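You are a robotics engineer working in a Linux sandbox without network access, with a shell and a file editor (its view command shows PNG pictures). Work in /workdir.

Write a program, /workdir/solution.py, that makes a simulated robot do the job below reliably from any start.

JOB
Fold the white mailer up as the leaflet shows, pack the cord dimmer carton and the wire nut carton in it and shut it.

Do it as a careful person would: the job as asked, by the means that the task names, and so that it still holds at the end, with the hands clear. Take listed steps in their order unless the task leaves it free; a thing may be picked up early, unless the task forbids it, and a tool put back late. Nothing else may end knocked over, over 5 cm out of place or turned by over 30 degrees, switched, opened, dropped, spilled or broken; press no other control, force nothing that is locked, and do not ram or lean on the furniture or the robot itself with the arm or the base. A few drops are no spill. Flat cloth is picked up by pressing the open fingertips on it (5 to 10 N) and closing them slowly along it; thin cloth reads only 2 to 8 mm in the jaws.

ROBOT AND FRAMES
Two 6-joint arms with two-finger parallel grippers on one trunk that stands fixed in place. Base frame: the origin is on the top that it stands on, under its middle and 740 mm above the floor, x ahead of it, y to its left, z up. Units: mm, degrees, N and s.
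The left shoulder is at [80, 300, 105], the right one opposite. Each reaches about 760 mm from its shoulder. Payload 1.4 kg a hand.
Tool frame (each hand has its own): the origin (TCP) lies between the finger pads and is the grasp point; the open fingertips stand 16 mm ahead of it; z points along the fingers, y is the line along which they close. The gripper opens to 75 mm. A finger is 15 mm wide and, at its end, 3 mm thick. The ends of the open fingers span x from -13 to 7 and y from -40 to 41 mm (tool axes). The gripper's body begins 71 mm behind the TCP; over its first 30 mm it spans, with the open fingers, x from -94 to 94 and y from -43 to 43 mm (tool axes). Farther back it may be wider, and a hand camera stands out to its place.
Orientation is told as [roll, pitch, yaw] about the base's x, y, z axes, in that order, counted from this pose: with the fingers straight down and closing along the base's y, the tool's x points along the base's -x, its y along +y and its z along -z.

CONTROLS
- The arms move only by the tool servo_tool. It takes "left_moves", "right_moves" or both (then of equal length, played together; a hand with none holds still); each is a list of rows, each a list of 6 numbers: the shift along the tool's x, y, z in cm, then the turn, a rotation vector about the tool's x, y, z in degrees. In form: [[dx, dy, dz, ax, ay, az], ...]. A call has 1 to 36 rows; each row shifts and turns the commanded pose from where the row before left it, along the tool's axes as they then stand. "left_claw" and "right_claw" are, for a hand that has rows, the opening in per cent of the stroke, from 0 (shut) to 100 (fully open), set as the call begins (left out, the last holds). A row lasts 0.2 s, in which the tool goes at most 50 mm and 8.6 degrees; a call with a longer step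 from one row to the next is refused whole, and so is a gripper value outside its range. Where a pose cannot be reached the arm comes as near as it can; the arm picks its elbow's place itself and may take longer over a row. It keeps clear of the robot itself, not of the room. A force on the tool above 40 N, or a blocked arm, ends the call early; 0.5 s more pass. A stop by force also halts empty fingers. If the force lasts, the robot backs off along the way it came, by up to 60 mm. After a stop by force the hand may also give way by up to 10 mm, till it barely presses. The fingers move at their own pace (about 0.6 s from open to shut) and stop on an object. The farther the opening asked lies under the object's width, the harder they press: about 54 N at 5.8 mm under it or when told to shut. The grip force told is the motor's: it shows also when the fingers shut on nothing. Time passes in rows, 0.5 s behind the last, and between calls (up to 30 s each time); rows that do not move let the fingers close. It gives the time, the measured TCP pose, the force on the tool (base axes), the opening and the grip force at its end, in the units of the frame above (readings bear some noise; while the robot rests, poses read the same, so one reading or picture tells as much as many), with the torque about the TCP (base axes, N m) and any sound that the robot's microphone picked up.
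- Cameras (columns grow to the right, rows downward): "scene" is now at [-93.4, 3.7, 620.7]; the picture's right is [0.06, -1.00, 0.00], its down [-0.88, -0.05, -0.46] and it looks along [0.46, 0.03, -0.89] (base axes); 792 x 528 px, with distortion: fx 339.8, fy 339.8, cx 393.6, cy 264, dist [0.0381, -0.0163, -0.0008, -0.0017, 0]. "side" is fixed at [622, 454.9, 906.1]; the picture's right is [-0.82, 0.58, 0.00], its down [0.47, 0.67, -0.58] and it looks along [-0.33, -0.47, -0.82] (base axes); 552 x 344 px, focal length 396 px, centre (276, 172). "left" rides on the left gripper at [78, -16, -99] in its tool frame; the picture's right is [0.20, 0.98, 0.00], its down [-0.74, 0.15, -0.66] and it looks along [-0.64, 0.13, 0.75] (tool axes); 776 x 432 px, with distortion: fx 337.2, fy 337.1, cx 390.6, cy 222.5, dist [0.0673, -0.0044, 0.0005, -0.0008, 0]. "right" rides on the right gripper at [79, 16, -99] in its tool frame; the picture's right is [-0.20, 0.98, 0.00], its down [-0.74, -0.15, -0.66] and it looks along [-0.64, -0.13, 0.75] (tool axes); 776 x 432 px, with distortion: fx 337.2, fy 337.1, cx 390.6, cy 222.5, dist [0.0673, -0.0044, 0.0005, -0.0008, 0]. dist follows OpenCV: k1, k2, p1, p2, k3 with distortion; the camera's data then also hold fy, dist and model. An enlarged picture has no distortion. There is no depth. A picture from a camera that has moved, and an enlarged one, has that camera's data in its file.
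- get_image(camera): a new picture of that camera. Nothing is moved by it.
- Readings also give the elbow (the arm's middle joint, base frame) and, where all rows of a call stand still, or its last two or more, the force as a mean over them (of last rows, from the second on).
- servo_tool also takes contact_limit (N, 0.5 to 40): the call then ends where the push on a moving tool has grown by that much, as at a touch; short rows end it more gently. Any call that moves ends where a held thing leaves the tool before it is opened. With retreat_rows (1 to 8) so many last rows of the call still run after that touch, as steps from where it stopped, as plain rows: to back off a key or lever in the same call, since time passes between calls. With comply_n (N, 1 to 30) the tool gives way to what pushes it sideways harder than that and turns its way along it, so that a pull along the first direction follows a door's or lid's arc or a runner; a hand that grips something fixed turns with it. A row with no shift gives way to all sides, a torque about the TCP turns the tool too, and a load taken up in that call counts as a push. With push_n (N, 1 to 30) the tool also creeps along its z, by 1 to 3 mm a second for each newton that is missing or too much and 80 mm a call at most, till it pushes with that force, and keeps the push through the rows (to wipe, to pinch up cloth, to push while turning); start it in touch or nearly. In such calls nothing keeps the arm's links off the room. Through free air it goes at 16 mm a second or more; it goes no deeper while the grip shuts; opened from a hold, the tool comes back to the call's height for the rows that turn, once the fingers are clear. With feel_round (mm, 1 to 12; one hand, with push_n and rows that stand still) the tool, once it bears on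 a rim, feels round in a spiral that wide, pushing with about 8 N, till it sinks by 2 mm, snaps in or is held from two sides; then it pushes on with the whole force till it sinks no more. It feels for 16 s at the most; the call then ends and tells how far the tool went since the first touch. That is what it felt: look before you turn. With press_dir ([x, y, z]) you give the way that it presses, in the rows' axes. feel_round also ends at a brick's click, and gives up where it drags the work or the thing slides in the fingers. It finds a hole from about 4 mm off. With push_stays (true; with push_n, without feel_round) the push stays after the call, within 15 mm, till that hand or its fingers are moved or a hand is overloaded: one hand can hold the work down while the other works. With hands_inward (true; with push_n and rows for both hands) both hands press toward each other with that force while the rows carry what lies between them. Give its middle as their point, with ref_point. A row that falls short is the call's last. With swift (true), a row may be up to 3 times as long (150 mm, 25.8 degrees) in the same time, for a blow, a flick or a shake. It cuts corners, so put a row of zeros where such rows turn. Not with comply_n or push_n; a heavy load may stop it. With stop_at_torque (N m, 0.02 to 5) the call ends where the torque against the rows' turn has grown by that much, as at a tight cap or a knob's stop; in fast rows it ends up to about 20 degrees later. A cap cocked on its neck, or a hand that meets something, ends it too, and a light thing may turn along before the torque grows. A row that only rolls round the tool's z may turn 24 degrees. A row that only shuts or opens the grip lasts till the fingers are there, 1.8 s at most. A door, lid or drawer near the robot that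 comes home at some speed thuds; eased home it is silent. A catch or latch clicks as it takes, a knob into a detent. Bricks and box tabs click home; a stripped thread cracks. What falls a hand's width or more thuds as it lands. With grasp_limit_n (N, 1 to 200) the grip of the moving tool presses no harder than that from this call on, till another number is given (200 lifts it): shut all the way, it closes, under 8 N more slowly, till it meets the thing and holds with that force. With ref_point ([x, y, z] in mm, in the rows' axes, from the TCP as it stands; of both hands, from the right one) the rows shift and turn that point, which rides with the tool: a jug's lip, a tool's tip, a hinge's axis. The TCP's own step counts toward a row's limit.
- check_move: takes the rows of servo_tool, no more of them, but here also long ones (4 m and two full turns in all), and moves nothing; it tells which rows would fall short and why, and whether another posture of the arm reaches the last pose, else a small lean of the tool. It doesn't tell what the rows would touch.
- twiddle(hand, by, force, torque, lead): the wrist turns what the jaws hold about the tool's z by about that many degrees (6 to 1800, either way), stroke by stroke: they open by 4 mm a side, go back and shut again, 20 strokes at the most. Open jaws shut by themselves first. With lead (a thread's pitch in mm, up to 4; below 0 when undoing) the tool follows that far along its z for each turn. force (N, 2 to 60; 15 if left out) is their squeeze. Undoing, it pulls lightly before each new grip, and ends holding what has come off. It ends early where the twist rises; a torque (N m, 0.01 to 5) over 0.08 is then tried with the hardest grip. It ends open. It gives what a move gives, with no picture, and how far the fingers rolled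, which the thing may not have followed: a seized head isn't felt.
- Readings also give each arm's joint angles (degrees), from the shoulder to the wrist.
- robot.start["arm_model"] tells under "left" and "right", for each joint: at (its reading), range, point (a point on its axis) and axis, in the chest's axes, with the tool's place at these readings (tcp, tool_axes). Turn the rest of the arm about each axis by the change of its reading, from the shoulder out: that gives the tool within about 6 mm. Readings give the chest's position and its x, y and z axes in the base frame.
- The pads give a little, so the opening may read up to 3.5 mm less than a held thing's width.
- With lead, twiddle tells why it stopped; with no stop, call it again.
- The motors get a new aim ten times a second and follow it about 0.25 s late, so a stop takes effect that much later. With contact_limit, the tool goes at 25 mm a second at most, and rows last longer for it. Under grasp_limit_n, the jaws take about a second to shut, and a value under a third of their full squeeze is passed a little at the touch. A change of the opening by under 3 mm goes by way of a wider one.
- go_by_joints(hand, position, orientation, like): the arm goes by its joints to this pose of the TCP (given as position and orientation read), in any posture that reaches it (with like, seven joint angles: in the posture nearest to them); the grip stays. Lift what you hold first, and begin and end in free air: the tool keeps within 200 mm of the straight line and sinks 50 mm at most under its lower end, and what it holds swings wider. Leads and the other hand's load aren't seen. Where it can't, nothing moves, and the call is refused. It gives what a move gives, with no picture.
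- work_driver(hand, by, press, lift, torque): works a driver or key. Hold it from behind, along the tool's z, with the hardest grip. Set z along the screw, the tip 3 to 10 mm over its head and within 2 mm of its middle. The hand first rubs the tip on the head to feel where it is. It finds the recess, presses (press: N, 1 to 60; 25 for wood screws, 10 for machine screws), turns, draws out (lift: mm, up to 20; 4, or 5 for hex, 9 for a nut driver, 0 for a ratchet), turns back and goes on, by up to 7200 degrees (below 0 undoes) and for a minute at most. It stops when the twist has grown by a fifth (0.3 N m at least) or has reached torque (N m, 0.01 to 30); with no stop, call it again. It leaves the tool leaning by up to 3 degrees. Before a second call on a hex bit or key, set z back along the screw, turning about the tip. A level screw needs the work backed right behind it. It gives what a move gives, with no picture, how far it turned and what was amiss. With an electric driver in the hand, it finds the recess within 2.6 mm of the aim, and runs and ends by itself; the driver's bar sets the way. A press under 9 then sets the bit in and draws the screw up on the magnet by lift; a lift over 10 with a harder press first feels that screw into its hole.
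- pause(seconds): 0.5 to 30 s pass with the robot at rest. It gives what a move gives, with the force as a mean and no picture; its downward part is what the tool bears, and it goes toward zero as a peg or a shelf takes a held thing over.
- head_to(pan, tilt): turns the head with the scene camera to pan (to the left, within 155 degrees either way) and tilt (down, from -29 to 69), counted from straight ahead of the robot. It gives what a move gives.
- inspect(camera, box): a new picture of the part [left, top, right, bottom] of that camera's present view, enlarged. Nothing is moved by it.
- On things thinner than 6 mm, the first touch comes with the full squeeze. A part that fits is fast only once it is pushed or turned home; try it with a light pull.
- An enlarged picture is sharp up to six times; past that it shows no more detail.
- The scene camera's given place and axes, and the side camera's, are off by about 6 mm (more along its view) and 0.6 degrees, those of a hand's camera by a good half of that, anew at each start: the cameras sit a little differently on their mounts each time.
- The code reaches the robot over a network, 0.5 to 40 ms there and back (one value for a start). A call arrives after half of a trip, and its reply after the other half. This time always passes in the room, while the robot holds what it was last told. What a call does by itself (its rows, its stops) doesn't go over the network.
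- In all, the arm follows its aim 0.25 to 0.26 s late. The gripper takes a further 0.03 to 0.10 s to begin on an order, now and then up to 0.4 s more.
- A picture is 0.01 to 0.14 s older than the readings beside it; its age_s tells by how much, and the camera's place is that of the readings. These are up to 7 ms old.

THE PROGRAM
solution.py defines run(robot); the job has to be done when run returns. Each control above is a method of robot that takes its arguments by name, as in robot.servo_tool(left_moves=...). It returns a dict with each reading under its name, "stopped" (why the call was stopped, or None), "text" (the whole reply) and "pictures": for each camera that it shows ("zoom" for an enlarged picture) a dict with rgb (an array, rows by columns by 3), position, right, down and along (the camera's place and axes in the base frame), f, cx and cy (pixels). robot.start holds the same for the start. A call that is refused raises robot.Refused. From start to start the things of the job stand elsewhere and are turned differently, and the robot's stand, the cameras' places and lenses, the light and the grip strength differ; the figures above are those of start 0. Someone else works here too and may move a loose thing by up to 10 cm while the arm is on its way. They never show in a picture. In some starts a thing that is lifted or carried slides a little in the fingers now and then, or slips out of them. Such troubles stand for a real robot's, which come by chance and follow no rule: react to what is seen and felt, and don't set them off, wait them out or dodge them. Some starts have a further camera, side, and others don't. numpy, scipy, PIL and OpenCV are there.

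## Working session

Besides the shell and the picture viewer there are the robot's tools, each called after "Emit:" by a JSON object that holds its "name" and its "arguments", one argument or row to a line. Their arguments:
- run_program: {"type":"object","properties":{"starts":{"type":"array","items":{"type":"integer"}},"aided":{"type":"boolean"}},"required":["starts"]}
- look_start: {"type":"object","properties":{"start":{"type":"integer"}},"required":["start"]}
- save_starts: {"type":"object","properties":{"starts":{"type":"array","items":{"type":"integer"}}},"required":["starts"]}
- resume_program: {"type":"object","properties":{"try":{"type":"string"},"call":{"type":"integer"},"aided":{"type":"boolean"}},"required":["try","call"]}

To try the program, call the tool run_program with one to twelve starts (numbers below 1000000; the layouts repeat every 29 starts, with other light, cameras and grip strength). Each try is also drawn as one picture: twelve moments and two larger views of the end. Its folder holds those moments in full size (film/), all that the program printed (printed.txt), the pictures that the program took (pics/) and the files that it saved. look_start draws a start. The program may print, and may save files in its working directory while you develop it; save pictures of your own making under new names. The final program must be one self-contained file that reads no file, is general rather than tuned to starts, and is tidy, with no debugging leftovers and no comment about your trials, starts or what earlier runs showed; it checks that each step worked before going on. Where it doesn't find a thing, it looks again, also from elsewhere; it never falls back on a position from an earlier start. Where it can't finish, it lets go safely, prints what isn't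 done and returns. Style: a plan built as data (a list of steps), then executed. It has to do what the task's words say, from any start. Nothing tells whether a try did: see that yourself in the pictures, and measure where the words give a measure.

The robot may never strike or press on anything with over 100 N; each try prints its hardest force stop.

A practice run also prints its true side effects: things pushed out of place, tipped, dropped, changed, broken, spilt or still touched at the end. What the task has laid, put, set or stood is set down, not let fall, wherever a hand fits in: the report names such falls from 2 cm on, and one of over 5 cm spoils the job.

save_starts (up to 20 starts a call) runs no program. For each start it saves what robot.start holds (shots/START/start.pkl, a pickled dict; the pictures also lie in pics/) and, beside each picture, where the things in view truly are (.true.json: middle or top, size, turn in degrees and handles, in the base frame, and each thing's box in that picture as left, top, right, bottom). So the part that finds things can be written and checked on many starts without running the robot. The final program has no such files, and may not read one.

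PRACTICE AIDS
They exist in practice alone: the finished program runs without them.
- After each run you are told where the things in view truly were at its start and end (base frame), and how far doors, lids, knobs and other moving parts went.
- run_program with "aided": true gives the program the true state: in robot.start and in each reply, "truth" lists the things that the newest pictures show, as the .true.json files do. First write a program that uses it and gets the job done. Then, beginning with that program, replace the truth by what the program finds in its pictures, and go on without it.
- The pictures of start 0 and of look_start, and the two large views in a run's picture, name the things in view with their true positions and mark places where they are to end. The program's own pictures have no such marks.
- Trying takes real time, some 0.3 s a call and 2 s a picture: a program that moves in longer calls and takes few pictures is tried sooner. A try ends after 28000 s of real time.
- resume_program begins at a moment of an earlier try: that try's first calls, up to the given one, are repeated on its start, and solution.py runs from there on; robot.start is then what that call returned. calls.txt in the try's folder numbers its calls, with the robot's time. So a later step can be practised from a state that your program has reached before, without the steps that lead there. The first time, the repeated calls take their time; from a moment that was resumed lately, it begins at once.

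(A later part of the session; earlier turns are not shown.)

Emit:
{"name": "run_program", "arguments": {
  "starts": [0,6,20,2,9,13,17,25],
  "aided": true
}}

```text
start 0: the program ran to its end; ended at 709 s after 373 calls; force stops 0; side effects: none; picture: runs/066_start0/film.png
truly, at the start (base frame, mm): white mailer middle [172.0, 8.0, 2.0], turned 101.0 degrees; cord dimmer carton middle [195.0, 359.0, 9.0], turned -64.0 degrees; white mailer inside top [168.0, 7.0, 3.0], turned 101.0 degrees; wire nut carton middle [300.0, -334.0, 9.0], turned -130.0 degrees; white mailer left inner wall middle [209.0, -177.0, 2.0], turned to -0.0 degrees (shut 90.0, open 0.0); white mailer right front ear middle [232.0, 129.0, 2.0], turned to -0.0 degrees (shut 90.0, open 0.0); white mailer left wall top middle [202.0, -144.0, 2.0], turned to -0.0 degrees (shut 90.0, open 0.0); white mailer left front ear middle [273.0, -82.0, 2.0], turned to -0.0 degrees (shut 90.0, open 0.0); white mailer left outer wall middle [195.0, -110.0, 2.0], turned to -0.0 degrees (shut 90.0, open 0.0); white mailer right inner wall middle [136.0, 193.0, 2.0], turned to -0.0 degrees (shut 90.0, open 0.0); white mailer right wall top middle [142.0, 160.0, 2.0], turned to -0.0 degrees (shut 90.0, open 0.0); white mailer right outer wall middle [149.0, 126.0, 2.0], turned to -0.0 degrees (shut 90.0, open 0.0); white mailer front wall middle [253.0, 24.0, 2.0], turned to 0.0 degrees (shut 90.0, open 0.0); white mailer left back ear middle [113.0, -113.0, 2.0], turned to 0.0 degrees (shut 90.0, open 0.0); white mailer right back ear middle [71.0, 98.0, 2.0], turned to 0.0 degrees (shut 90.0, open 0.0); white mailer left lid wing middle [30.0, -122.0, 2.0], turned to 0.0 degrees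 (shut 90.0, open 0.0)
truly, at the end (base frame, mm): white mailer middle [281.0, 18.0, 2.0], turned -93.0 degrees; cord dimmer carton middle [278.0, 15.0, 12.0], turned -94.0 degrees; white mailer inside top [285.0, 18.0, 3.0], turned -93.0 degrees; wire nut carton middle [281.0, 15.0, 30.0], turned -94.0 degrees; white mailer left wall top middle [286.0, 103.0, 65.0], turned to 89.6 degrees (shut 90.0, open 0.0); white mailer left lid wing middle [284.0, 94.0, 83.0], turned to 91.9 degrees (shut 90.0, open 0.0); white mailer left outer wall middle [286.0, 106.0, 33.0], turned to 89.6 degrees (shut 90.0, open 0.0); white mailer left front ear middle [254.0, 105.0, 33.0], turned to 89.4 degrees (shut 90.0, open 0.0); white mailer left inner wall middle [285.0, 99.0, 34.0], turned to 89.7 degrees (shut 90.0, open 0.0); white mailer left back ear middle [314.0, 101.0, 31.0], turned to 89.5 degrees (shut 90.0, open 0.0); white mailer right wall top middle [277.0, -67.0, 64.0], turned to 91.9 degrees (shut 90.0, open 0.0); white mailer right lid wing middle [276.0, -58.0, 83.0], turned to 92.1 degrees (shut 90.0, open 0.0); white mailer right outer wall middle [276.0, -70.0, 33.0], turned to 89.6 degrees (shut 90.0, open 0.0); white mailer right front ear middle [245.0, -65.0, 33.0], turned to 89.4 degrees (shut 90.0, open 0.0); white mailer right back ear middle [305.0, -69.0, 31.0], turned to 89.5 degrees (shut 90.0, open 0.0); white mailer right inner wall middle [277.0, -63.0, 34.0], turned to 87.4 degrees (shut 90.0, open 0.0)
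truly, parts that move: white mailer left inner wall turns from 90 (shut) to 0 (open) degrees: -0 at the start, -0 to 108.9 on the way, 89.7 at the end; white mailer right front ear turns from 90 (shut) to 0 (open) degrees: -0 at the start, -45.5 to 149.4 on the way, 89.4 at the end; white mailer left wall top turns from 90 (shut) to 0 (open) degrees: -0 at the start, -0.6 to 97.7 on the way, 89.6 at the end; white mailer left front ear turns from 90 (shut) to 0 (open) degrees: -0 at the start, -45.5 to 149.5 on the way, 89.4 at the end; white mailer left outer wall turns from 90 (shut) to 0 (open) degrees: -0 at the start, -2 to 90.5 on the way, 89.6 at the end; white mailer right inner wall turns from 90 (shut) to 0 (open) degrees: -0 at the start, -0 to 110.9 on the way, 87.4 at the end; white mailer right wall top turns from 90 (shut) to 0 (open) degrees: -0 at the start, -0.8 to 98.5 on the way, 91.9 at the end; white mailer right outer wall turns from 90 (shut) to 0 (open) degrees: -0 at the start, -2.5 to 90.4 on the way, 89.6 at the end
shut the lid: the lid stands at only 43 degrees; trying again
shut the lid: a pose is out of the left arm's reach; trying again
Stopped: a pose is out of the left arm's reach.
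Not done: shut the lid.

start 6: the program ran to its end; ended at 118 s after 60 calls; force stops 0; side effects: none; picture: runs/066_start6/film.png
truly, at the start (base frame, mm): white mailer middle [203.0, 211.0, 2.0], turned 65.0 degrees; cord dimmer carton middle [197.0, 614.0, 9.0], turned -37.0 degrees; white mailer inside top [199.0, 213.0, 3.0], turned 65.0 degrees; wire nut carton middle [231.0, -83.0, 9.0], turned -51.0 degrees; white mailer right front ear middle [323.0, 273.0, 2.0], turned to -0.0 degrees (shut 90.0, open 0.0); white mailer right wall top middle [269.0, 351.0, 2.0], turned to -0.0 degrees (shut 90.0, open 0.0); white mailer right inner wall middle [284.0, 382.0, 2.0], turned to -0.0 degrees (shut 90.0, open 0.0); white mailer right outer wall middle [254.0, 320.0, 2.0], turned to -0.0 degrees (shut 90.0, open 0.0); white mailer front wall middle [278.0, 176.0, 2.0], turned to 0.0 degrees (shut 90.0, open 0.0); white mailer right back ear middle [175.0, 343.0, 2.0], turned to 0.0 degrees (shut 90.0, open 0.0); white mailer back wall middle [128.0, 247.0, 2.0], turned to -0.0 degrees (shut 90.0, open 0.0); white mailer left front ear middle [231.0, 79.0, 2.0], turned to -0.0 degrees (shut 90.0, open 0.0); white mailer right lid wing middle [97.0, 372.0, 2.0], turned to 0.0 degrees (shut 90.0, open 0.0); white mailer left outer wall middle [152.0, 103.0, 2.0], turned to -0.0 degrees (shut 90.0, open 0.0); white mailer lid middle [54.0, 282.0, 2.0], turned to -0.0 degrees (shut 90.0, open 0.0); white mailer left wall top middle [137.0, 71.0, 2.0], turned to -0.0 degrees (shut 90.0, open 0.0)
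truly, at the end (base frame, mm): white mailer middle [203.0, 211.0, 2.0], turned 65.0 degrees; cord dimmer carton middle [197.0, 614.0, 9.0], turned -37.0 degrees; white mailer inside top [199.0, 213.0, 3.0], turned 65.0 degrees; wire nut carton middle [231.0, -83.0, 9.0], turned -51.0 degrees; white mailer right inner wall middle [284.0, 382.0, 2.0], turned to -0.0 degrees (shut 90.0, open 0.0); white mailer right back ear middle [175.0, 343.0, 2.0], turned to 0.0 degrees (shut 90.0, open 0.0); white mailer right wall top middle [269.0, 351.0, 2.0], turned to -0.0 degrees (shut 90.0, open 0.0); white mailer right outer wall middle [254.0, 320.0, 2.0], turned to -0.0 degrees (shut 90.0, open 0.0); white mailer right lid wing middle [97.0, 372.0, 2.0], turned to 0.0 degrees (shut 90.0, open 0.0); white mailer right front ear middle [323.0, 273.0, 2.0], turned to -0.0 degrees (shut 90.0, open 0.0); white mailer back wall middle [128.0, 247.0, 2.0], turned to -0.0 degrees (shut 90.0, open 0.0); white mailer lid middle [54.0, 282.0, 2.0], turned to -0.0 degrees (shut 90.0, open 0.0); white mailer tuck flap middle [-16.0, 315.0, 2.0], turned to -0.0 degrees (shut 90.0, open 0.0); white mailer front wall middle [278.0, 176.0, 2.0], turned to 0.0 degrees (shut 90.0, open 0.0); white mailer left back ear middle [83.0, 149.0, 2.0], turned to 0.0 degrees (shut 90.0, open 0.0); white mailer left lid wing middle [12.0, 191.0, 2.0], turned to 0.0 degrees (shut 90.0, open 0.0)
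truly, parts that move: white mailer right front ear turns from 90 (shut) to 0 (open) degrees: -0 at the start, -0 to -0 on the way, -0 at the end; white mailer right wall top turns from 90 (shut) to 0 (open) degrees: -0 at the start, -0 to -0 on the way, -0 at the end; white mailer right inner wall turns from 90 (shut) to 0 (open) degrees: -0 at the start, -0 to -0 on the way, -0 at the end; white mailer right outer wall turns from 90 (shut) to 0 (open) degrees: -0 at the start, -0 to -0 on the way, -0 at the end; white mailer front wall turns from 90 (shut) to 0 (open) degrees: 0 at the start, 0 to 0 on the way, 0 at the end; white mailer right back ear turns from 90 (shut) to 0 (open) degrees: 0 at the start, 0 to 0 on the way, 0 at the end; white mailer back wall turns from 90 (shut) to 0 (open) degrees: -0 at the start, -0 to -0 on the way, -0 at the end; white mailer left front ear turns from 90 (shut) to 0 (open) degrees: -0 at the start, -0 to -0 on the way, -0 at the end
check the arms against the cameras: an arm fell short of its pose; trying again
make room by the cord dimmer carton: a pose is out of the left arm's reach; trying again
make room by the cord dimmer carton: a pose is out of the left arm's reach; trying again
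Stopped: a pose is out of the left arm's reach.
Not done: make room by the cord dimmer carton; make room by the wire nut carton; draw the blank between the hands; check the arms at the place of work; break the crease of the front wall; raise the front wall and the back wall; turn the box round; stand the front wall upright; fold the left back ear in; fold the left front ear in; fold the right back ear in; fold the right front ear in; roll the left side wall in; roll the right side wall in; pack the cord dimmer carton; pack the wire nut carton; fold the wings of the lid; fold the flap; shut the lid.

start 20: the program ran to its end; ended at 84 s after 53 calls; force stops 0; side effects: none; picture: runs/066_start20/film.png
truly, at the start (base frame, mm): white mailer middle [236.0, 218.0, 2.0], turned 117.0 degrees; cord dimmer carton middle [53.0, 573.0, 9.0], turned 159.0 degrees; white mailer inside top [232.0, 216.0, 3.0], turned 117.0 degrees; wire nut carton middle [241.0, -60.0, 9.0], turned 50.0 degrees; white mailer front wall middle [309.0, 255.0, 2.0], turned to 0.0 degrees (shut 90.0, open 0.0); white mailer left front ear middle [357.0, 159.0, 2.0], turned to -0.0 degrees (shut 90.0, open 0.0); white mailer right front ear middle [260.0, 351.0, 2.0], turned to -0.0 degrees (shut 90.0, open 0.0); white mailer left outer wall middle [290.0, 111.0, 2.0], turned to -0.0 degrees (shut 90.0, open 0.0); white mailer right outer wall middle [182.0, 325.0, 2.0], turned to -0.0 degrees (shut 90.0, open 0.0); white mailer left wall top middle [305.0, 80.0, 2.0], turned to -0.0 degrees (shut 90.0, open 0.0); white mailer right wall top middle [166.0, 357.0, 2.0], turned to -0.0 degrees (shut 90.0, open 0.0); white mailer left inner wall middle [321.0,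 50.0, 2.0], turned to -0.0 degrees (shut 90.0, open 0.0); white mailer right inner wall middle [151.0, 387.0, 2.0], turned to -0.0 degrees (shut 90.0, open 0.0); white mailer back wall middle [161.0, 181.0, 2.0], turned to -0.0 degrees (shut 90.0, open 0.0); white mailer left back ear middle [211.0, 86.0, 2.0], turned to 0.0 degrees (shut 90.0, open 0.0); white mailer right back ear middle [114.0, 278.0, 2.0], turned to 0.0 degrees (shut 90.0, open 0.0)
truly, at the end (base frame, mm): white mailer middle [236.0, 218.0, 2.0], turned 117.0 degrees; cord dimmer carton middle [53.0, 573.0, 9.0], turned 159.0 degrees; white mailer inside top [232.0, 216.0, 3.0], turned 117.0 degrees; wire nut carton middle [241.0, -60.0, 9.0], turned 50.0 degrees; white mailer right inner wall middle [151.0, 387.0, 2.0], turned to -0.0 degrees (shut 90.0, open 0.0); white mailer right wall top middle [166.0, 357.0, 2.0], turned to -0.0 degrees (shut 90.0, open 0.0); white mailer right front ear middle [260.0, 351.0, 2.0], turned to -0.0 degrees (shut 90.0, open 0.0); white mailer right outer wall middle [182.0, 325.0, 2.0], turned to -0.0 degrees (shut 90.0, open 0.0); white mailer right back ear middle [114.0, 278.0, 2.0], turned to 0.0 degrees (shut 90.0, open 0.0); white mailer front wall middle [309.0, 255.0, 2.0], turned to 0.0 degrees (shut 90.0, open 0.0); white mailer back wall middle [161.0, 181.0, 2.0], turned to -0.0 degrees (shut 90.0, open 0.0); white mailer right lid wing middle [44.0, 234.0, 2.0], turned to 0.0 degrees (shut 90.0, open 0.0); white mailer left front ear middle [357.0, 159.0, 2.0], turned to -0.0 degrees (shut 90.0, open 0.0); white mailer lid middle [89.0, 144.0, 2.0], turned to -0.0 degrees (shut 90.0, open 0.0); white mailer left outer wall middle [290.0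, 111.0, 2.0], turned to -0.0 degrees (shut 90.0, open 0.0); white mailer left back ear middle [211.0, 86.0, 2.0], turned to 0.0 degrees (shut 90.0, open 0.0)
truly, parts that move: white mailer front wall turns from 90 (shut) to 0 (open) degrees: 0 at the start, 0 to 0 on the way, 0 at the end; white mailer left front ear turns from 90 (shut) to 0 (open) degrees: -0 at the start, -0 to -0 on the way, -0 at the end; white mailer right front ear turns from 90 (shut) to 0 (open) degrees: -0 at the start, -0 to -0 on the way, -0 at the end; white mailer left outer wall turns from 90 (shut) to 0 (open) degrees: -0 at the start, -0 to -0 on the way, -0 at the end; white mailer right outer wall turns from 90 (shut) to 0 (open) degrees: -0 at the start, -0 to -0 on the way, -0 at the end; white mailer left wall top turns from 90 (shut) to 0 (open) degrees: -0 at the start, -0 to -0 on the way, -0 at the end; white mailer right wall top turns from 90 (shut) to 0 (open) degrees: -0 at the start, -0 to -0 on the way, -0 at the end; white mailer left inner wall turns from 90 (shut) to 0 (open) degrees: -0 at the start, -0 to -0 on the way, -0 at the end
make room by the cord dimmer carton: a pose is out of the left arm's reach; trying again
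make room by the cord dimmer carton: a pose is out of the left arm's reach; trying again
Stopped: a pose is out of the left arm's reach.
Not done: make room by the cord dimmer carton; make room by the wire nut carton; draw the blank between the hands; check the arms at the place of work; break the crease of the front wall; raise the front wall and the back wall; turn the box round; stand the front wall upright; fold the left back ear in; fold the left front ear in; fold the right back ear in; fold the right front ear in; roll the left side wall in; roll the right side wall in; pack the cord dimmer carton; pack the wire nut carton; fold the wings of the lid; fold the flap; shut the lid.

start 2: the program ran to its end; ended at 82 s after 53 calls; force stops 0; side effects: none; picture: runs/066_start2/film.png
truly, at the start (base frame, mm): white mailer middle [205.0, 102.0, 2.0], turned 120.0 degrees; cord dimmer carton middle [257.0, 592.0, 9.0], turned -60.0 degrees; white mailer inside top [201.0, 100.0, 3.0], turned 120.0 degrees; wire nut carton middle [238.0, -100.0, 9.0], turned -57.0 degrees; white mailer right front ear middle [222.0, 235.0, 2.0], turned to -0.0 degrees (shut 90.0, open 0.0); white mailer front wall middle [276.0, 143.0, 2.0], turned to 0.0 degrees (shut 90.0, open 0.0); white mailer left front ear middle [329.0, 49.0, 2.0], turned to -0.0 degrees (shut 90.0, open 0.0); white mailer left inner wall middle [298.0, -62.0, 2.0], turned to -0.0 degrees (shut 90.0, open 0.0); white mailer right outer wall middle [145.0, 206.0, 2.0], turned to -0.0 degrees (shut 90.0, open 0.0); white mailer right wall top middle [128.0, 236.0, 2.0], turned to -0.0 degrees (shut 90.0, open 0.0); white mailer right inner wall middle [111.0, 265.0, 2.0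], turned to -0.0 degrees (shut 90.0, open 0.0); white mailer left wall top middle [281.0, -33.0, 2.0], turned to -0.0 degrees (shut 90.0, open 0.0); white mailer left outer wall middle [264.0, -3.0, 2.0], turned to -0.0 degrees (shut 90.0, open 0.0); white mailer left back ear middle [187.0, -32.0, 2.0], turned to 0.0 degrees (shut 90.0, open 0.0); white mailer right back ear middle [80.0, 154.0, 2.0], turned to 0.0 degrees (shut 90.0, open 0.0); white mailer back wall middle [132.0, 60.0, 2.0], turned to -0.0 degrees (shut 90.0, open 0.0)
truly, at the end (base frame, mm): white mailer middle [205.0, 102.0, 2.0], turned 120.0 degrees; cord dimmer carton middle [257.0, 592.0, 9.0], turned -60.0 degrees; white mailer inside top [201.0, 100.0, 3.0], turned 120.0 degrees; wire nut carton middle [238.0, -100.0, 9.0], turned -57.0 degrees; white mailer right inner wall middle [111.0, 265.0, 2.0], turned to -0.0 degrees (shut 90.0, open 0.0); white mailer right front ear middle [222.0, 235.0, 2.0], turned to -0.0 degrees (shut 90.0, open 0.0); white mailer right wall top middle [128.0, 236.0, 2.0], turned to -0.0 degrees (shut 90.0, open 0.0); white mailer right outer wall middle [145.0, 206.0, 2.0], turned to -0.0 degrees (shut 90.0, open 0.0); white mailer front wall middle [276.0, 143.0, 2.0], turned to 0.0 degrees (shut 90.0, open 0.0); white mailer right back ear middle [80.0, 154.0, 2.0], turned to 0.0 degrees (shut 90.0, open 0.0); yellow t-shirt middle [0.0, 728.0, 35.0], its own corners (two of the hem, then the upper outer ends) [[27.0, 686.0, 1.0], [-10.0, 726.0, 1.0], [27.0, 841.0, 1.0], [36.0, 758.0, 1.0]], the middle of its top edge [21.0, 760.0, 58.0], 16% lying open; white mailer left lid wing middle [112.0, -67.0, 2.0], turned to 0.0 degrees (shut 90.0, open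 0.0); white mailer right lid wing middle [12.0, 107.0, 2.0], turned to 0.0 degrees (shut 90.0, open 0.0); white mailer left inner wall middle [298.0, -62.0, 2.0], turned to -0.0 degrees (shut 90.0, open 0.0); white mailer back wall middle [132.0, 60.0, 2.0], turned to -0.0 degrees (shut 90.0, open 0.0); white mailer left back ear middle [187.0, -32.0, 2.0], turned to 0.0 degrees (shut 90.0, open 0.0)
truly, parts that move: white mailer right front ear turns from 90 (shut) to 0 (open) degrees: -0 at the start, -0 to -0 on the way, -0 at the end; white mailer front wall turns from 90 (shut) to 0 (open) degrees: 0 at the start, 0 to 0 on the way, 0 at the end; white mailer left front ear turns from 90 (shut) to 0 (open) degrees: -0 at the start, -0 to -0 on the way, -0 at the end; white mailer left inner wall turns from 90 (shut) to 0 (open) degrees: -0 at the start, -0 to -0 on the way, -0 at the end; white mailer right outer wall turns from 90 (shut) to 0 (open) degrees: -0 at the start, -0 to -0 on the way, -0 at the end; white mailer right wall top turns from 90 (shut) to 0 (open) degrees: -0 at the start, -0 to -0 on the way, -0 at the end; white mailer right inner wall turns from 90 (shut) to 0 (open) degrees: -0 at the start, -0 to -0 on the way, -0 at the end; white mailer left wall top turns from 90 (shut) to 0 (open) degrees: -0 at the start, -0 to -0 on the way, -0 at the end
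make room by the cord dimmer carton: a pose is out of the left arm's reach; trying again
make room by the cord dimmer carton: a pose is out of the left arm's reach; trying again
Stopped: a pose is out of the left arm's reach.
Not done: make room by the cord dimmer carton; make room by the wire nut carton; draw the blank between the hands; check the arms at the place of work; break the crease of the front wall; raise the front wall and the back wall; turn the box round; stand the front wall upright; fold the left back ear in; fold the left front ear in; fold the right back ear in; fold the right front ear in; roll the left side wall in; roll the right side wall in; pack the cord dimmer carton; pack the wire nut carton; fold the wings of the lid; fold the flap; shut the lid.

start 9: the program ran to its end; ended at 18 s after 16 calls; force stops 0; side effects: none; picture: runs/066_start9/film.png
truly, at the start (base frame, mm): white mailer middle [219.0, 157.0, 2.0], turned 76.0 degrees; cord dimmer carton middle [123.0, 517.0, 9.0], turned 40.0 degrees; white mailer inside top [215.0, 158.0, 3.0], turned 76.0 degrees; wire nut carton middle [137.0, -177.0, 9.0], turned 100.0 degrees; white mailer right front ear middle [324.0, 241.0, 2.0], turned to -0.0 degrees (shut 90.0, open 0.0); white mailer right inner wall middle [266.0, 340.0, 2.0], turned to -0.0 degrees (shut 90.0, open 0.0); white mailer right wall top middle [257.0, 307.0, 2.0], turned to -0.0 degrees (shut 90.0, open 0.0); white mailer right outer wall middle [249.0, 273.0, 2.0], turned to -0.0 degrees (shut 90.0, open 0.0); white mailer front wall middle [299.0, 136.0, 2.0], turned to 0.0 degrees (shut 90.0, open 0.0); white mailer right back ear middle [166.0, 281.0, 2.0], turned to 0.0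 degrees (shut 90.0, open 0.0); white mailer back wall middle [138.0, 177.0, 2.0], turned to -0.0 degrees (shut 90.0, open 0.0); white mailer left front ear middle [271.0, 32.0, 2.0], turned to -0.0 degrees (shut 90.0, open 0.0); white mailer right lid wing middle [84.0, 294.0, 2.0], turned to 0.0 degrees (shut 90.0, open 0.0); white mailer left outer wall middle [189.0, 40.0, 2.0], turned to -0.0 degrees (shut 90.0, open 0.0); white mailer lid middle [59.0, 197.0, 2.0], turned to -0.0 degrees (shut 90.0, open 0.0); white mailer left inner wall middle [172.0, -26.0, 2.0], turned to -0.0 degrees (shut 90.0, open 0.0)
truly, at the end (base frame, mm): white mailer middle [219.0, 157.0, 2.0], turned 76.0 degrees; cord dimmer carton middle [123.0, 517.0, 9.0], turned 40.0 degrees; white mailer inside top [215.0, 158.0, 3.0], turned 76.0 degrees; wire nut carton middle [137.0, -177.0, 9.0], turned 100.0 degrees; white mailer back wall middle [138.0, 177.0, 2.0], turned to -0.0 degrees (shut 90.0, open 0.0); white mailer lid middle [59.0, 197.0, 2.0], turned to -0.0 degrees (shut 90.0, open 0.0); white mailer left back ear middle [113.0, 73.0, 2.0], turned to 0.0 degrees (shut 90.0, open 0.0); white mailer left lid wing middle [35.0, 100.0, 2.0], turned to 0.0 degrees (shut 90.0, open 0.0); white mailer right back ear middle [166.0, 281.0, 2.0], turned to 0.0 degrees (shut 90.0, open 0.0); white mailer left outer wall middle [189.0, 40.0, 2.0], turned to -0.0 degrees (shut 90.0, open 0.0); white mailer right lid wing middle [84.0, 294.0, 2.0], turned to 0.0 degrees (shut 90.0, open 0.0); white mailer right outer wall middle [249.0, 273.0, 2.0], turned to -0.0 degrees (shut 90.0, open 0.0); white mailer left wall top middle [180.0, 7.0, 2.0], turned to -0.0 degrees (shut 90.0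, open 0.0); white mailer tuck flap middle [-16.0, 217.0, 2.0], turned to -0.0 degrees (shut 90.0, open 0.0); white mailer front wall middle [299.0, 136.0, 2.0], turned to 0.0 degrees (shut 90.0, open 0.0); white mailer left front ear middle [271.0, 32.0, 2.0], turned to -0.0 degrees (shut 90.0, open 0.0)
truly, parts that move: white mailer right front ear turns from 90 (shut) to 0 (open) degrees: -0 at the start, -0 to -0 on the way, -0 at the end; white mailer right inner wall turns from 90 (shut) to 0 (open) degrees: -0 at the start, -0 to -0 on the way, -0 at the end; white mailer right wall top turns from 90 (shut) to 0 (open) degrees: -0 at the start, -0 to -0 on the way, -0 at the end; white mailer right outer wall turns from 90 (shut) to 0 (open) degrees: -0 at the start, -0 to -0 on the way, -0 at the end; white mailer front wall turns from 90 (shut) to 0 (open) degrees: 0 at the start, 0 to 0 on the way, 0 at the end; white mailer right back ear turns from 90 (shut) to 0 (open) degrees: 0 at the start, 0 to 0 on the way, 0 at the end; white mailer back wall turns from 90 (shut) to 0 (open) degrees: -0 at the start, -0 to -0 on the way, -0 at the end; white mailer left front ear turns from 90 (shut) to 0 (open) degrees: -0 at the start, -0 to -0 on the way, -0 at the end
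check the arms against the cameras: an arm fell short of its pose; trying again
Stopped: an arm fell short of its pose.
Not done: check the arms against the cameras; make room by the cord dimmer carton; make room by the wire nut carton; draw the blank between the hands; check the arms at the place of work; break the crease of the front wall; raise the front wall and the back wall; turn the box round; stand the front wall upright; fold the left back ear in; fold the left front ear in; fold the right back ear in; fold the right front ear in; roll the left side wall in; roll the right side wall in; pack the cord dimmer carton; pack the wire nut carton; fold the wings of the lid; fold the flap; shut the lid.

start 13: the program ran to its end; ended at 726 s after 391 calls; force stops 0; side effects: pm box lid is still touched; picture: runs/066_start13/film.png
truly, at the start (base frame, mm): white mailer middle [189.0, 37.0, 2.0], turned 97.0 degrees; cord dimmer carton middle [259.0, 339.0, 9.0], turned -106.0 degrees; white mailer inside top [186.0, 36.0, 3.0], turned 97.0 degrees; wire nut carton middle [172.0, -449.0, 9.0], turned -173.0 degrees; white mailer right front ear middle [258.0, 153.0, 2.0], turned to -0.0 degrees (shut 90.0, open 0.0); white mailer right inner wall middle [168.0, 224.0, 2.0], turned to -0.0 degrees (shut 90.0, open 0.0); white mailer right wall top middle [172.0, 191.0, 2.0], turned to -0.0 degrees (shut 90.0, open 0.0); white mailer right outer wall middle [176.0, 156.0, 2.0], turned to -0.0 degrees (shut 90.0, open 0.0); white mailer front wall middle [272.0, 46.0, 2.0], turned to 0.0 degrees (shut 90.0, open 0.0); white mailer right back ear middle [96.0, 134.0, 2.0], turned to 0.0 degrees (shut 90.0, open 0.0); white mailer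 left front ear middle [283.0, -61.0, 2.0], turned to -0.0 degrees (shut 90.0, open 0.0); white mailer left inner wall middle [211.0, -151.0, 2.0], turned to -0.0 degrees (shut 90.0, open 0.0); white mailer back wall middle [107.0, 27.0, 2.0], turned to -0.0 degrees (shut 90.0, open 0.0); white mailer left wall top middle [207.0, -117.0, 2.0], turned to -0.0 degrees (shut 90.0, open 0.0); white mailer right lid wing middle [15.0, 118.0, 2.0], turned to 0.0 degrees (shut 90.0, open 0.0); white mailer left outer wall middle [203.0, -82.0, 2.0], turned to -0.0 degrees (shut 90.0, open 0.0)
truly, at the end (base frame, mm): white mailer middle [260.0, -74.0, 2.0], turned -53.0 degrees; cord dimmer carton middle [257.0, -73.0, 12.0], turned 126.0 degrees; white mailer inside top [263.0, -72.0, 3.0], turned -53.0 degrees; wire nut carton middle [259.0, -74.0, 30.0], turned -54.0 degrees; white mailer left wall top middle [208.0, -7.0, 65.0], turned to 87.1 degrees (shut 90.0, open 0.0); white mailer left lid wing middle [210.0, -16.0, 57.0], turned to 91.5 degrees (shut 90.0, open 0.0); white mailer lid middle [262.0, -73.0, 79.0], turned to 71.8 degrees (shut 90.0, open 0.0); white mailer left inner wall middle [211.0, -10.0, 34.0], turned to 92.2 degrees (shut 90.0, open 0.0); white mailer left outer wall middle [206.0, -4.0, 33.0], turned to 89.6 degrees (shut 90.0, open 0.0); white mailer left back ear middle [231.0, 10.0, 31.0], turned to 89.5 degrees (shut 90.0, open 0.0); white mailer left front ear middle [184.0, -26.0, 33.0], turned to 89.4 degrees (shut 90.0, open 0.0); white mailer tuck flap middle [211.0, -111.0, 71.0], turned to 72.0 degrees (shut 90.0, open 0.0); white mailer back wall middle [301.0, -44.0, 33.0], turned to 91.2 degrees (shut 90.0, open 0.0); white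 mailer front wall middle [217.0, -107.0, 33.0], turned to 85.7 degrees (shut 90.0, open 0.0); white mailer right lid wing middle [303.0, -138.0, 57.0], turned to 91.7 degrees (shut 90.0, open 0.0); white mailer right wall top middle [312.0, -142.0, 64.0], turned to 94.0 degrees (shut 90.0, open 0.0)
truly, parts that move: white mailer right front ear turns from 90 (shut) to 0 (open) degrees: -0 at the start, -40.7 to 149 on the way, 89.4 at the end; white mailer right inner wall turns from 90 (shut) to 0 (open) degrees: -0 at the start, -0 to 110.6 on the way, 85.3 at the end; white mailer right wall top turns from 90 (shut) to 0 (open) degrees: -0 at the start, -0.7 to 98.5 on the way, 94 at the end; white mailer right outer wall turns from 90 (shut) to 0 (open) degrees: -0 at the start, -5.1 to 90.4 on the way, 89.6 at the end; white mailer front wall turns from 90 (shut) to 0 (open) degrees: 0 at the start, -24.3 to 151.7 on the way, 85.7 at the end; white mailer right back ear turns from 90 (shut) to 0 (open) degrees: 0 at the start, 0 to 151.7 on the way, 89.5 at the end; white mailer left front ear turns from 90 (shut) to 0 (open) degrees: -0 at the start, -40.7 to 149.3 on the way, 89.4 at the end; white mailer left inner wall turns from 90 (shut) to 0 (open) degrees: -0 at the start, -0.1 to 109.7 on the way, 92.2 at the end
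shut the lid: the lid stands at only 40 degrees; trying again
shut the lid: the mailer was moved; trying again
Stopped: the mailer was moved.
Not done: shut the lid.

start 17: the program ran to its end; ended at 80 s after 53 calls; force stops 0; side effects: none; picture: runs/066_start17/film.png
truly, at the start (base frame, mm): white mailer middle [250.0, 75.0, 2.0], turned 70.0 degrees; cord dimmer carton middle [162.0, 519.0, 9.0], turned -173.0 degrees; white mailer inside top [246.0, 76.0, 3.0], turned 70.0 degrees; wire nut carton middle [70.0, -132.0, 9.0], turned -11.0 degrees; white mailer right inner wall middle [314.0, 253.0, 2.0], turned to -0.0 degrees (shut 90.0, open 0.0); white mailer right wall top middle [302.0, 221.0, 2.0], turned to -0.0 degrees (shut 90.0, open 0.0); white mailer right front ear middle [363.0, 149.0, 2.0], turned to -0.0 degrees (shut 90.0, open 0.0); white mailer right outer wall middle [291.0, 188.0, 2.0], turned to -0.0 degrees (shut 90.0, open 0.0); white mailer right back ear middle [210.0, 204.0, 2.0], turned to 0.0 degrees (shut 90.0, open 0.0); white mailer front wall middle [328.0, 47.0, 2.0], turned to 0.0 degrees (shut 90.0, open 0.0); white mailer left front ear middle [290.0, -54.0, 2.0], turned to -0.0 degrees (shut 90.0, open 0.0); white mailer right lid wing middle [129.0, 225.0, 2.0], turned to 0.0 degrees (shut 90.0, open 0.0); white mailer left inner wall middle [186.0, -103.0, 2.0], turned to -0.0 degrees (shut 90.0, open 0.0); white mailer back wall middle [172.0, 103.0, 2.0], turned to -0.0 degrees (shut 90.0, open 0.0); white mailer left wall top middle [198.0, -71.0, 2.0], turned to -0.0 degrees (shut 90.0, open 0.0); white mailer left outer wall middle [209.0, -38.0, 2.0], turned to -0.0 degrees (shut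 90.0, open 0.0)
truly, at the end (base frame, mm): white mailer middle [250.0, 75.0, 2.0], turned 70.0 degrees; cord dimmer carton middle [162.0, 519.0, 9.0], turned -173.0 degrees; white mailer inside top [246.0, 76.0, 3.0], turned 70.0 degrees; wire nut carton middle [70.0, -132.0, 9.0], turned -11.0 degrees; white mailer right inner wall middle [314.0, 253.0, 2.0], turned to -0.0 degrees (shut 90.0, open 0.0); white mailer right wall top middle [302.0, 221.0, 2.0], turned to -0.0 degrees (shut 90.0, open 0.0); white mailer right lid wing middle [129.0, 225.0, 2.0], turned to 0.0 degrees (shut 90.0, open 0.0); white mailer right back ear middle [210.0, 204.0, 2.0], turned to 0.0 degrees (shut 90.0, open 0.0); white mailer right outer wall middle [291.0, 188.0, 2.0], turned to -0.0 degrees (shut 90.0, open 0.0); yellow t-shirt middle [0.0, 678.0, 35.0], its own corners (two of the hem, then the upper outer ends) [[27.0, 636.0, 1.0], [-10.0, 676.0, 1.0], [27.0, 791.0, 1.0], [36.0, 708.0, 1.0]], the middle of its top edge [21.0, 710.0, 58.0], 16% lying open; white mailer right front ear middle [363.0, 149.0, 2.0], turned to -0.0 degrees (shut 90.0, open 0.0); white mailer lid middle [95.0, 131.0, 2.0], turned to -0.0 degrees (shut 90.0, open 0.0); white mailer left inner wall middle [186.0, -103.0, 2.0], turned to -0.0 degrees (shut 90.0, open 0.0); white mailer back wall middle [172.0, 103.0, 2.0], turned to -0.0 degrees (shut 90.0, open 0.0); white mailer tuck flap middle [22.0, 157.0, 2.0], turned to -0.0 degrees (shut 90.0, open 0.0); white mailer left wall top middle [198.0, -71.0, 2.0], turned to -0.0 degrees (shut 90.0, open 0.0)
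truly, parts that move: white mailer right inner wall turns from 90 (shut) to 0 (open) degrees: -0 at the start, -0 to -0 on the way, -0 at the end; white mailer right wall top turns from 90 (shut) to 0 (open) degrees: -0 at the start, -0 to -0 on the way, -0 at the end; white mailer right front ear turns from 90 (shut) to 0 (open) degrees: -0 at the start, -0 to -0 on the way, -0 at the end; white mailer right outer wall turns from 90 (shut) to 0 (open) degrees: -0 at the start, -0 to -0 on the way, -0 at the end; white mailer right back ear turns from 90 (shut) to 0 (open) degrees: 0 at the start, 0 to 0 on the way, 0 at the end; white mailer front wall turns from 90 (shut) to 0 (open) degrees: 0 at the start, 0 to 0 on the way, 0 at the end; white mailer left front ear turns from 90 (shut) to 0 (open) degrees: -0 at the start, -0 to -0 on the way, -0 at the end; white mailer right lid wing turns from 90 (shut) to 0 (open) degrees: 0 at the start, 0 to 0 on the way, 0 at the end
make room by the cord dimmer carton: a pose is out of the left arm's reach; trying again
make room by the cord dimmer carton: a pose is out of the left arm's reach; trying again
Stopped: a pose is out of the left arm's reach.
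Not done: make room by the cord dimmer carton; make room by the wire nut carton; draw the blank between the hands; check the arms at the place of work; break the crease of the front wall; raise the front wall and the back wall; turn the box round; stand the front wall upright; fold the left back ear in; fold the left front ear in; fold the right back ear in; fold the right front ear in; roll the left side wall in; roll the right side wall in; pack the cord dimmer carton; pack the wire nut carton; fold the wings of the lid; fold the flap; shut the lid.

start 25: the program ran to its end; ended at 83 s after 53 calls; force stops 0; side effects: none; picture: runs/066_start25/film.png
truly, at the start (base frame, mm): white mailer middle [176.0, 101.0, 2.0], turned 68.0 degrees; cord dimmer carton middle [262.0, 555.0, 9.0], turned -66.0 degrees; white mailer inside top [172.0, 103.0, 3.0], turned 68.0 degrees; wire nut carton middle [188.0, -155.0, 9.0], turned -165.0 degrees; white mailer right inner wall middle [247.0, 276.0, 2.0], turned to -0.0 degrees (shut 90.0, open 0.0); white mailer right front ear middle [292.0, 170.0, 2.0], turned to -0.0 degrees (shut 90.0, open 0.0); white mailer right wall top middle [234.0, 245.0, 2.0], turned to -0.0 degrees (shut 90.0, open 0.0); white mailer right outer wall middle [221.0, 212.0, 2.0], turned to -0.0 degrees (shut 90.0, open 0.0); white mailer right back ear middle [141.0, 231.0, 2.0], turned to 0.0 degrees (shut 90.0, open 0.0); white mailer front wall middle [252.0, 70.0, 2.0], turned to 0.0 degrees (shut 90.0, open 0.0); white mailer left front ear middle [211.0, -29.0, 2.0], turned to -0.0 degrees (shut 90.0, open 0.0); white mailer right lid wing middle [61.0, 256.0, 2.0], turned to 0.0 degrees (shut 90.0,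 open 0.0); white mailer back wall middle [99.0, 133.0, 2.0], turned to -0.0 degrees (shut 90.0, open 0.0); white mailer left inner wall middle [105.0, -74.0, 2.0], turned to -0.0 degrees (shut 90.0, open 0.0); white mailer left wall top middle [117.0, -42.0, 2.0], turned to -0.0 degrees (shut 90.0, open 0.0); white mailer left outer wall middle [131.0, -10.0, 2.0], turned to -0.0 degrees (shut 90.0, open 0.0)
truly, at the end (base frame, mm): white mailer middle [176.0, 101.0, 2.0], turned 68.0 degrees; cord dimmer carton middle [262.0, 555.0, 9.0], turned -66.0 degrees; white mailer inside top [172.0, 103.0, 3.0], turned 68.0 degrees; wire nut carton middle [188.0, -155.0, 9.0], turned -165.0 degrees; white mailer right inner wall middle [247.0, 276.0, 2.0], turned to -0.0 degrees (shut 90.0, open 0.0); white mailer right wall top middle [234.0, 245.0, 2.0], turned to -0.0 degrees (shut 90.0, open 0.0); white mailer right back ear middle [141.0, 231.0, 2.0], turned to 0.0 degrees (shut 90.0, open 0.0); white mailer right outer wall middle [221.0, 212.0, 2.0], turned to -0.0 degrees (shut 90.0, open 0.0); white mailer right lid wing middle [61.0, 256.0, 2.0], turned to 0.0 degrees (shut 90.0, open 0.0); white mailer right front ear middle [292.0, 170.0, 2.0], turned to -0.0 degrees (shut 90.0, open 0.0); white mailer back wall middle [99.0, 133.0, 2.0], turned to -0.0 degrees (shut 90.0, open 0.0); white mailer lid middle [24.0, 163.0, 2.0], turned to -0.0 degrees (shut 90.0, open 0.0); yellow t-shirt middle [0.0, 728.0, 35.0], its own corners (two of the hem, then the upper outer ends) [[27.0, 686.0, 1.0], [-10.0, 726.0, 1.0], [27.0, 841.0, 1.0], [36.0, 758.0, 1.0]], the middle of its top edge [21.0, 760.0, 58.0], 16% lying open; white mailer tuck flap middle [-48.0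, 193.0, 2.0], turned to -0.0 degrees (shut 90.0, open 0.0); white mailer front wall middle [252.0, 70.0, 2.0], turned to 0.0 degrees (shut 90.0, open 0.0); white mailer left inner wall middle [105.0, -74.0, 2.0], turned to -0.0 degrees (shut 90.0, open 0.0)
truly, parts that move: white mailer right inner wall turns from 90 (shut) to 0 (open) degrees: -0 at the start, -0 to -0 on the way, -0 at the end; white mailer right front ear turns from 90 (shut) to 0 (open) degrees: -0 at the start, -0 to -0 on the way, -0 at the end; white mailer right wall top turns from 90 (shut) to 0 (open) degrees: -0 at the start, -0 to -0 on the way, -0 at the end; white mailer right outer wall turns from 90 (shut) to 0 (open) degrees: -0 at the start, -0 to -0 on the way, -0 at the end; white mailer right back ear turns from 90 (shut) to 0 (open) degrees: 0 at the start, 0 to 0 on the way, 0 at the end; white mailer front wall turns from 90 (shut) to 0 (open) degrees: 0 at the start, 0 to 0 on the way, 0 at the end; white mailer left front ear turns from 90 (shut) to 0 (open) degrees: -0 at the start, -0 to -0 on the way, -0 at the end; white mailer right lid wing turns from 90 (shut) to 0 (open) degrees: 0 at the start, 0 to 0 on the way, 0 at the end
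make room by the cord dimmer carton: a pose is out of the left arm's reach; trying again
make room by the cord dimmer carton: a pose is out of the left arm's reach; trying again
Stopped: a pose is out of the left arm's reach.
Not done: make room by the cord dimmer carton; make room by the wire nut carton; draw the blank between the hands; check the arms at the place of work; break the crease of the front wall; raise the front wall and the back wall; turn the box round; stand the front wall upright; fold the left back ear in; fold the left front ear in; fold the right back ear in; fold the right front ear in; roll the left side wall in; roll the right side wall in; pack the cord dimmer carton; pack the wire nut carton; fold the wings of the lid; fold the flap; shut the lid.
```

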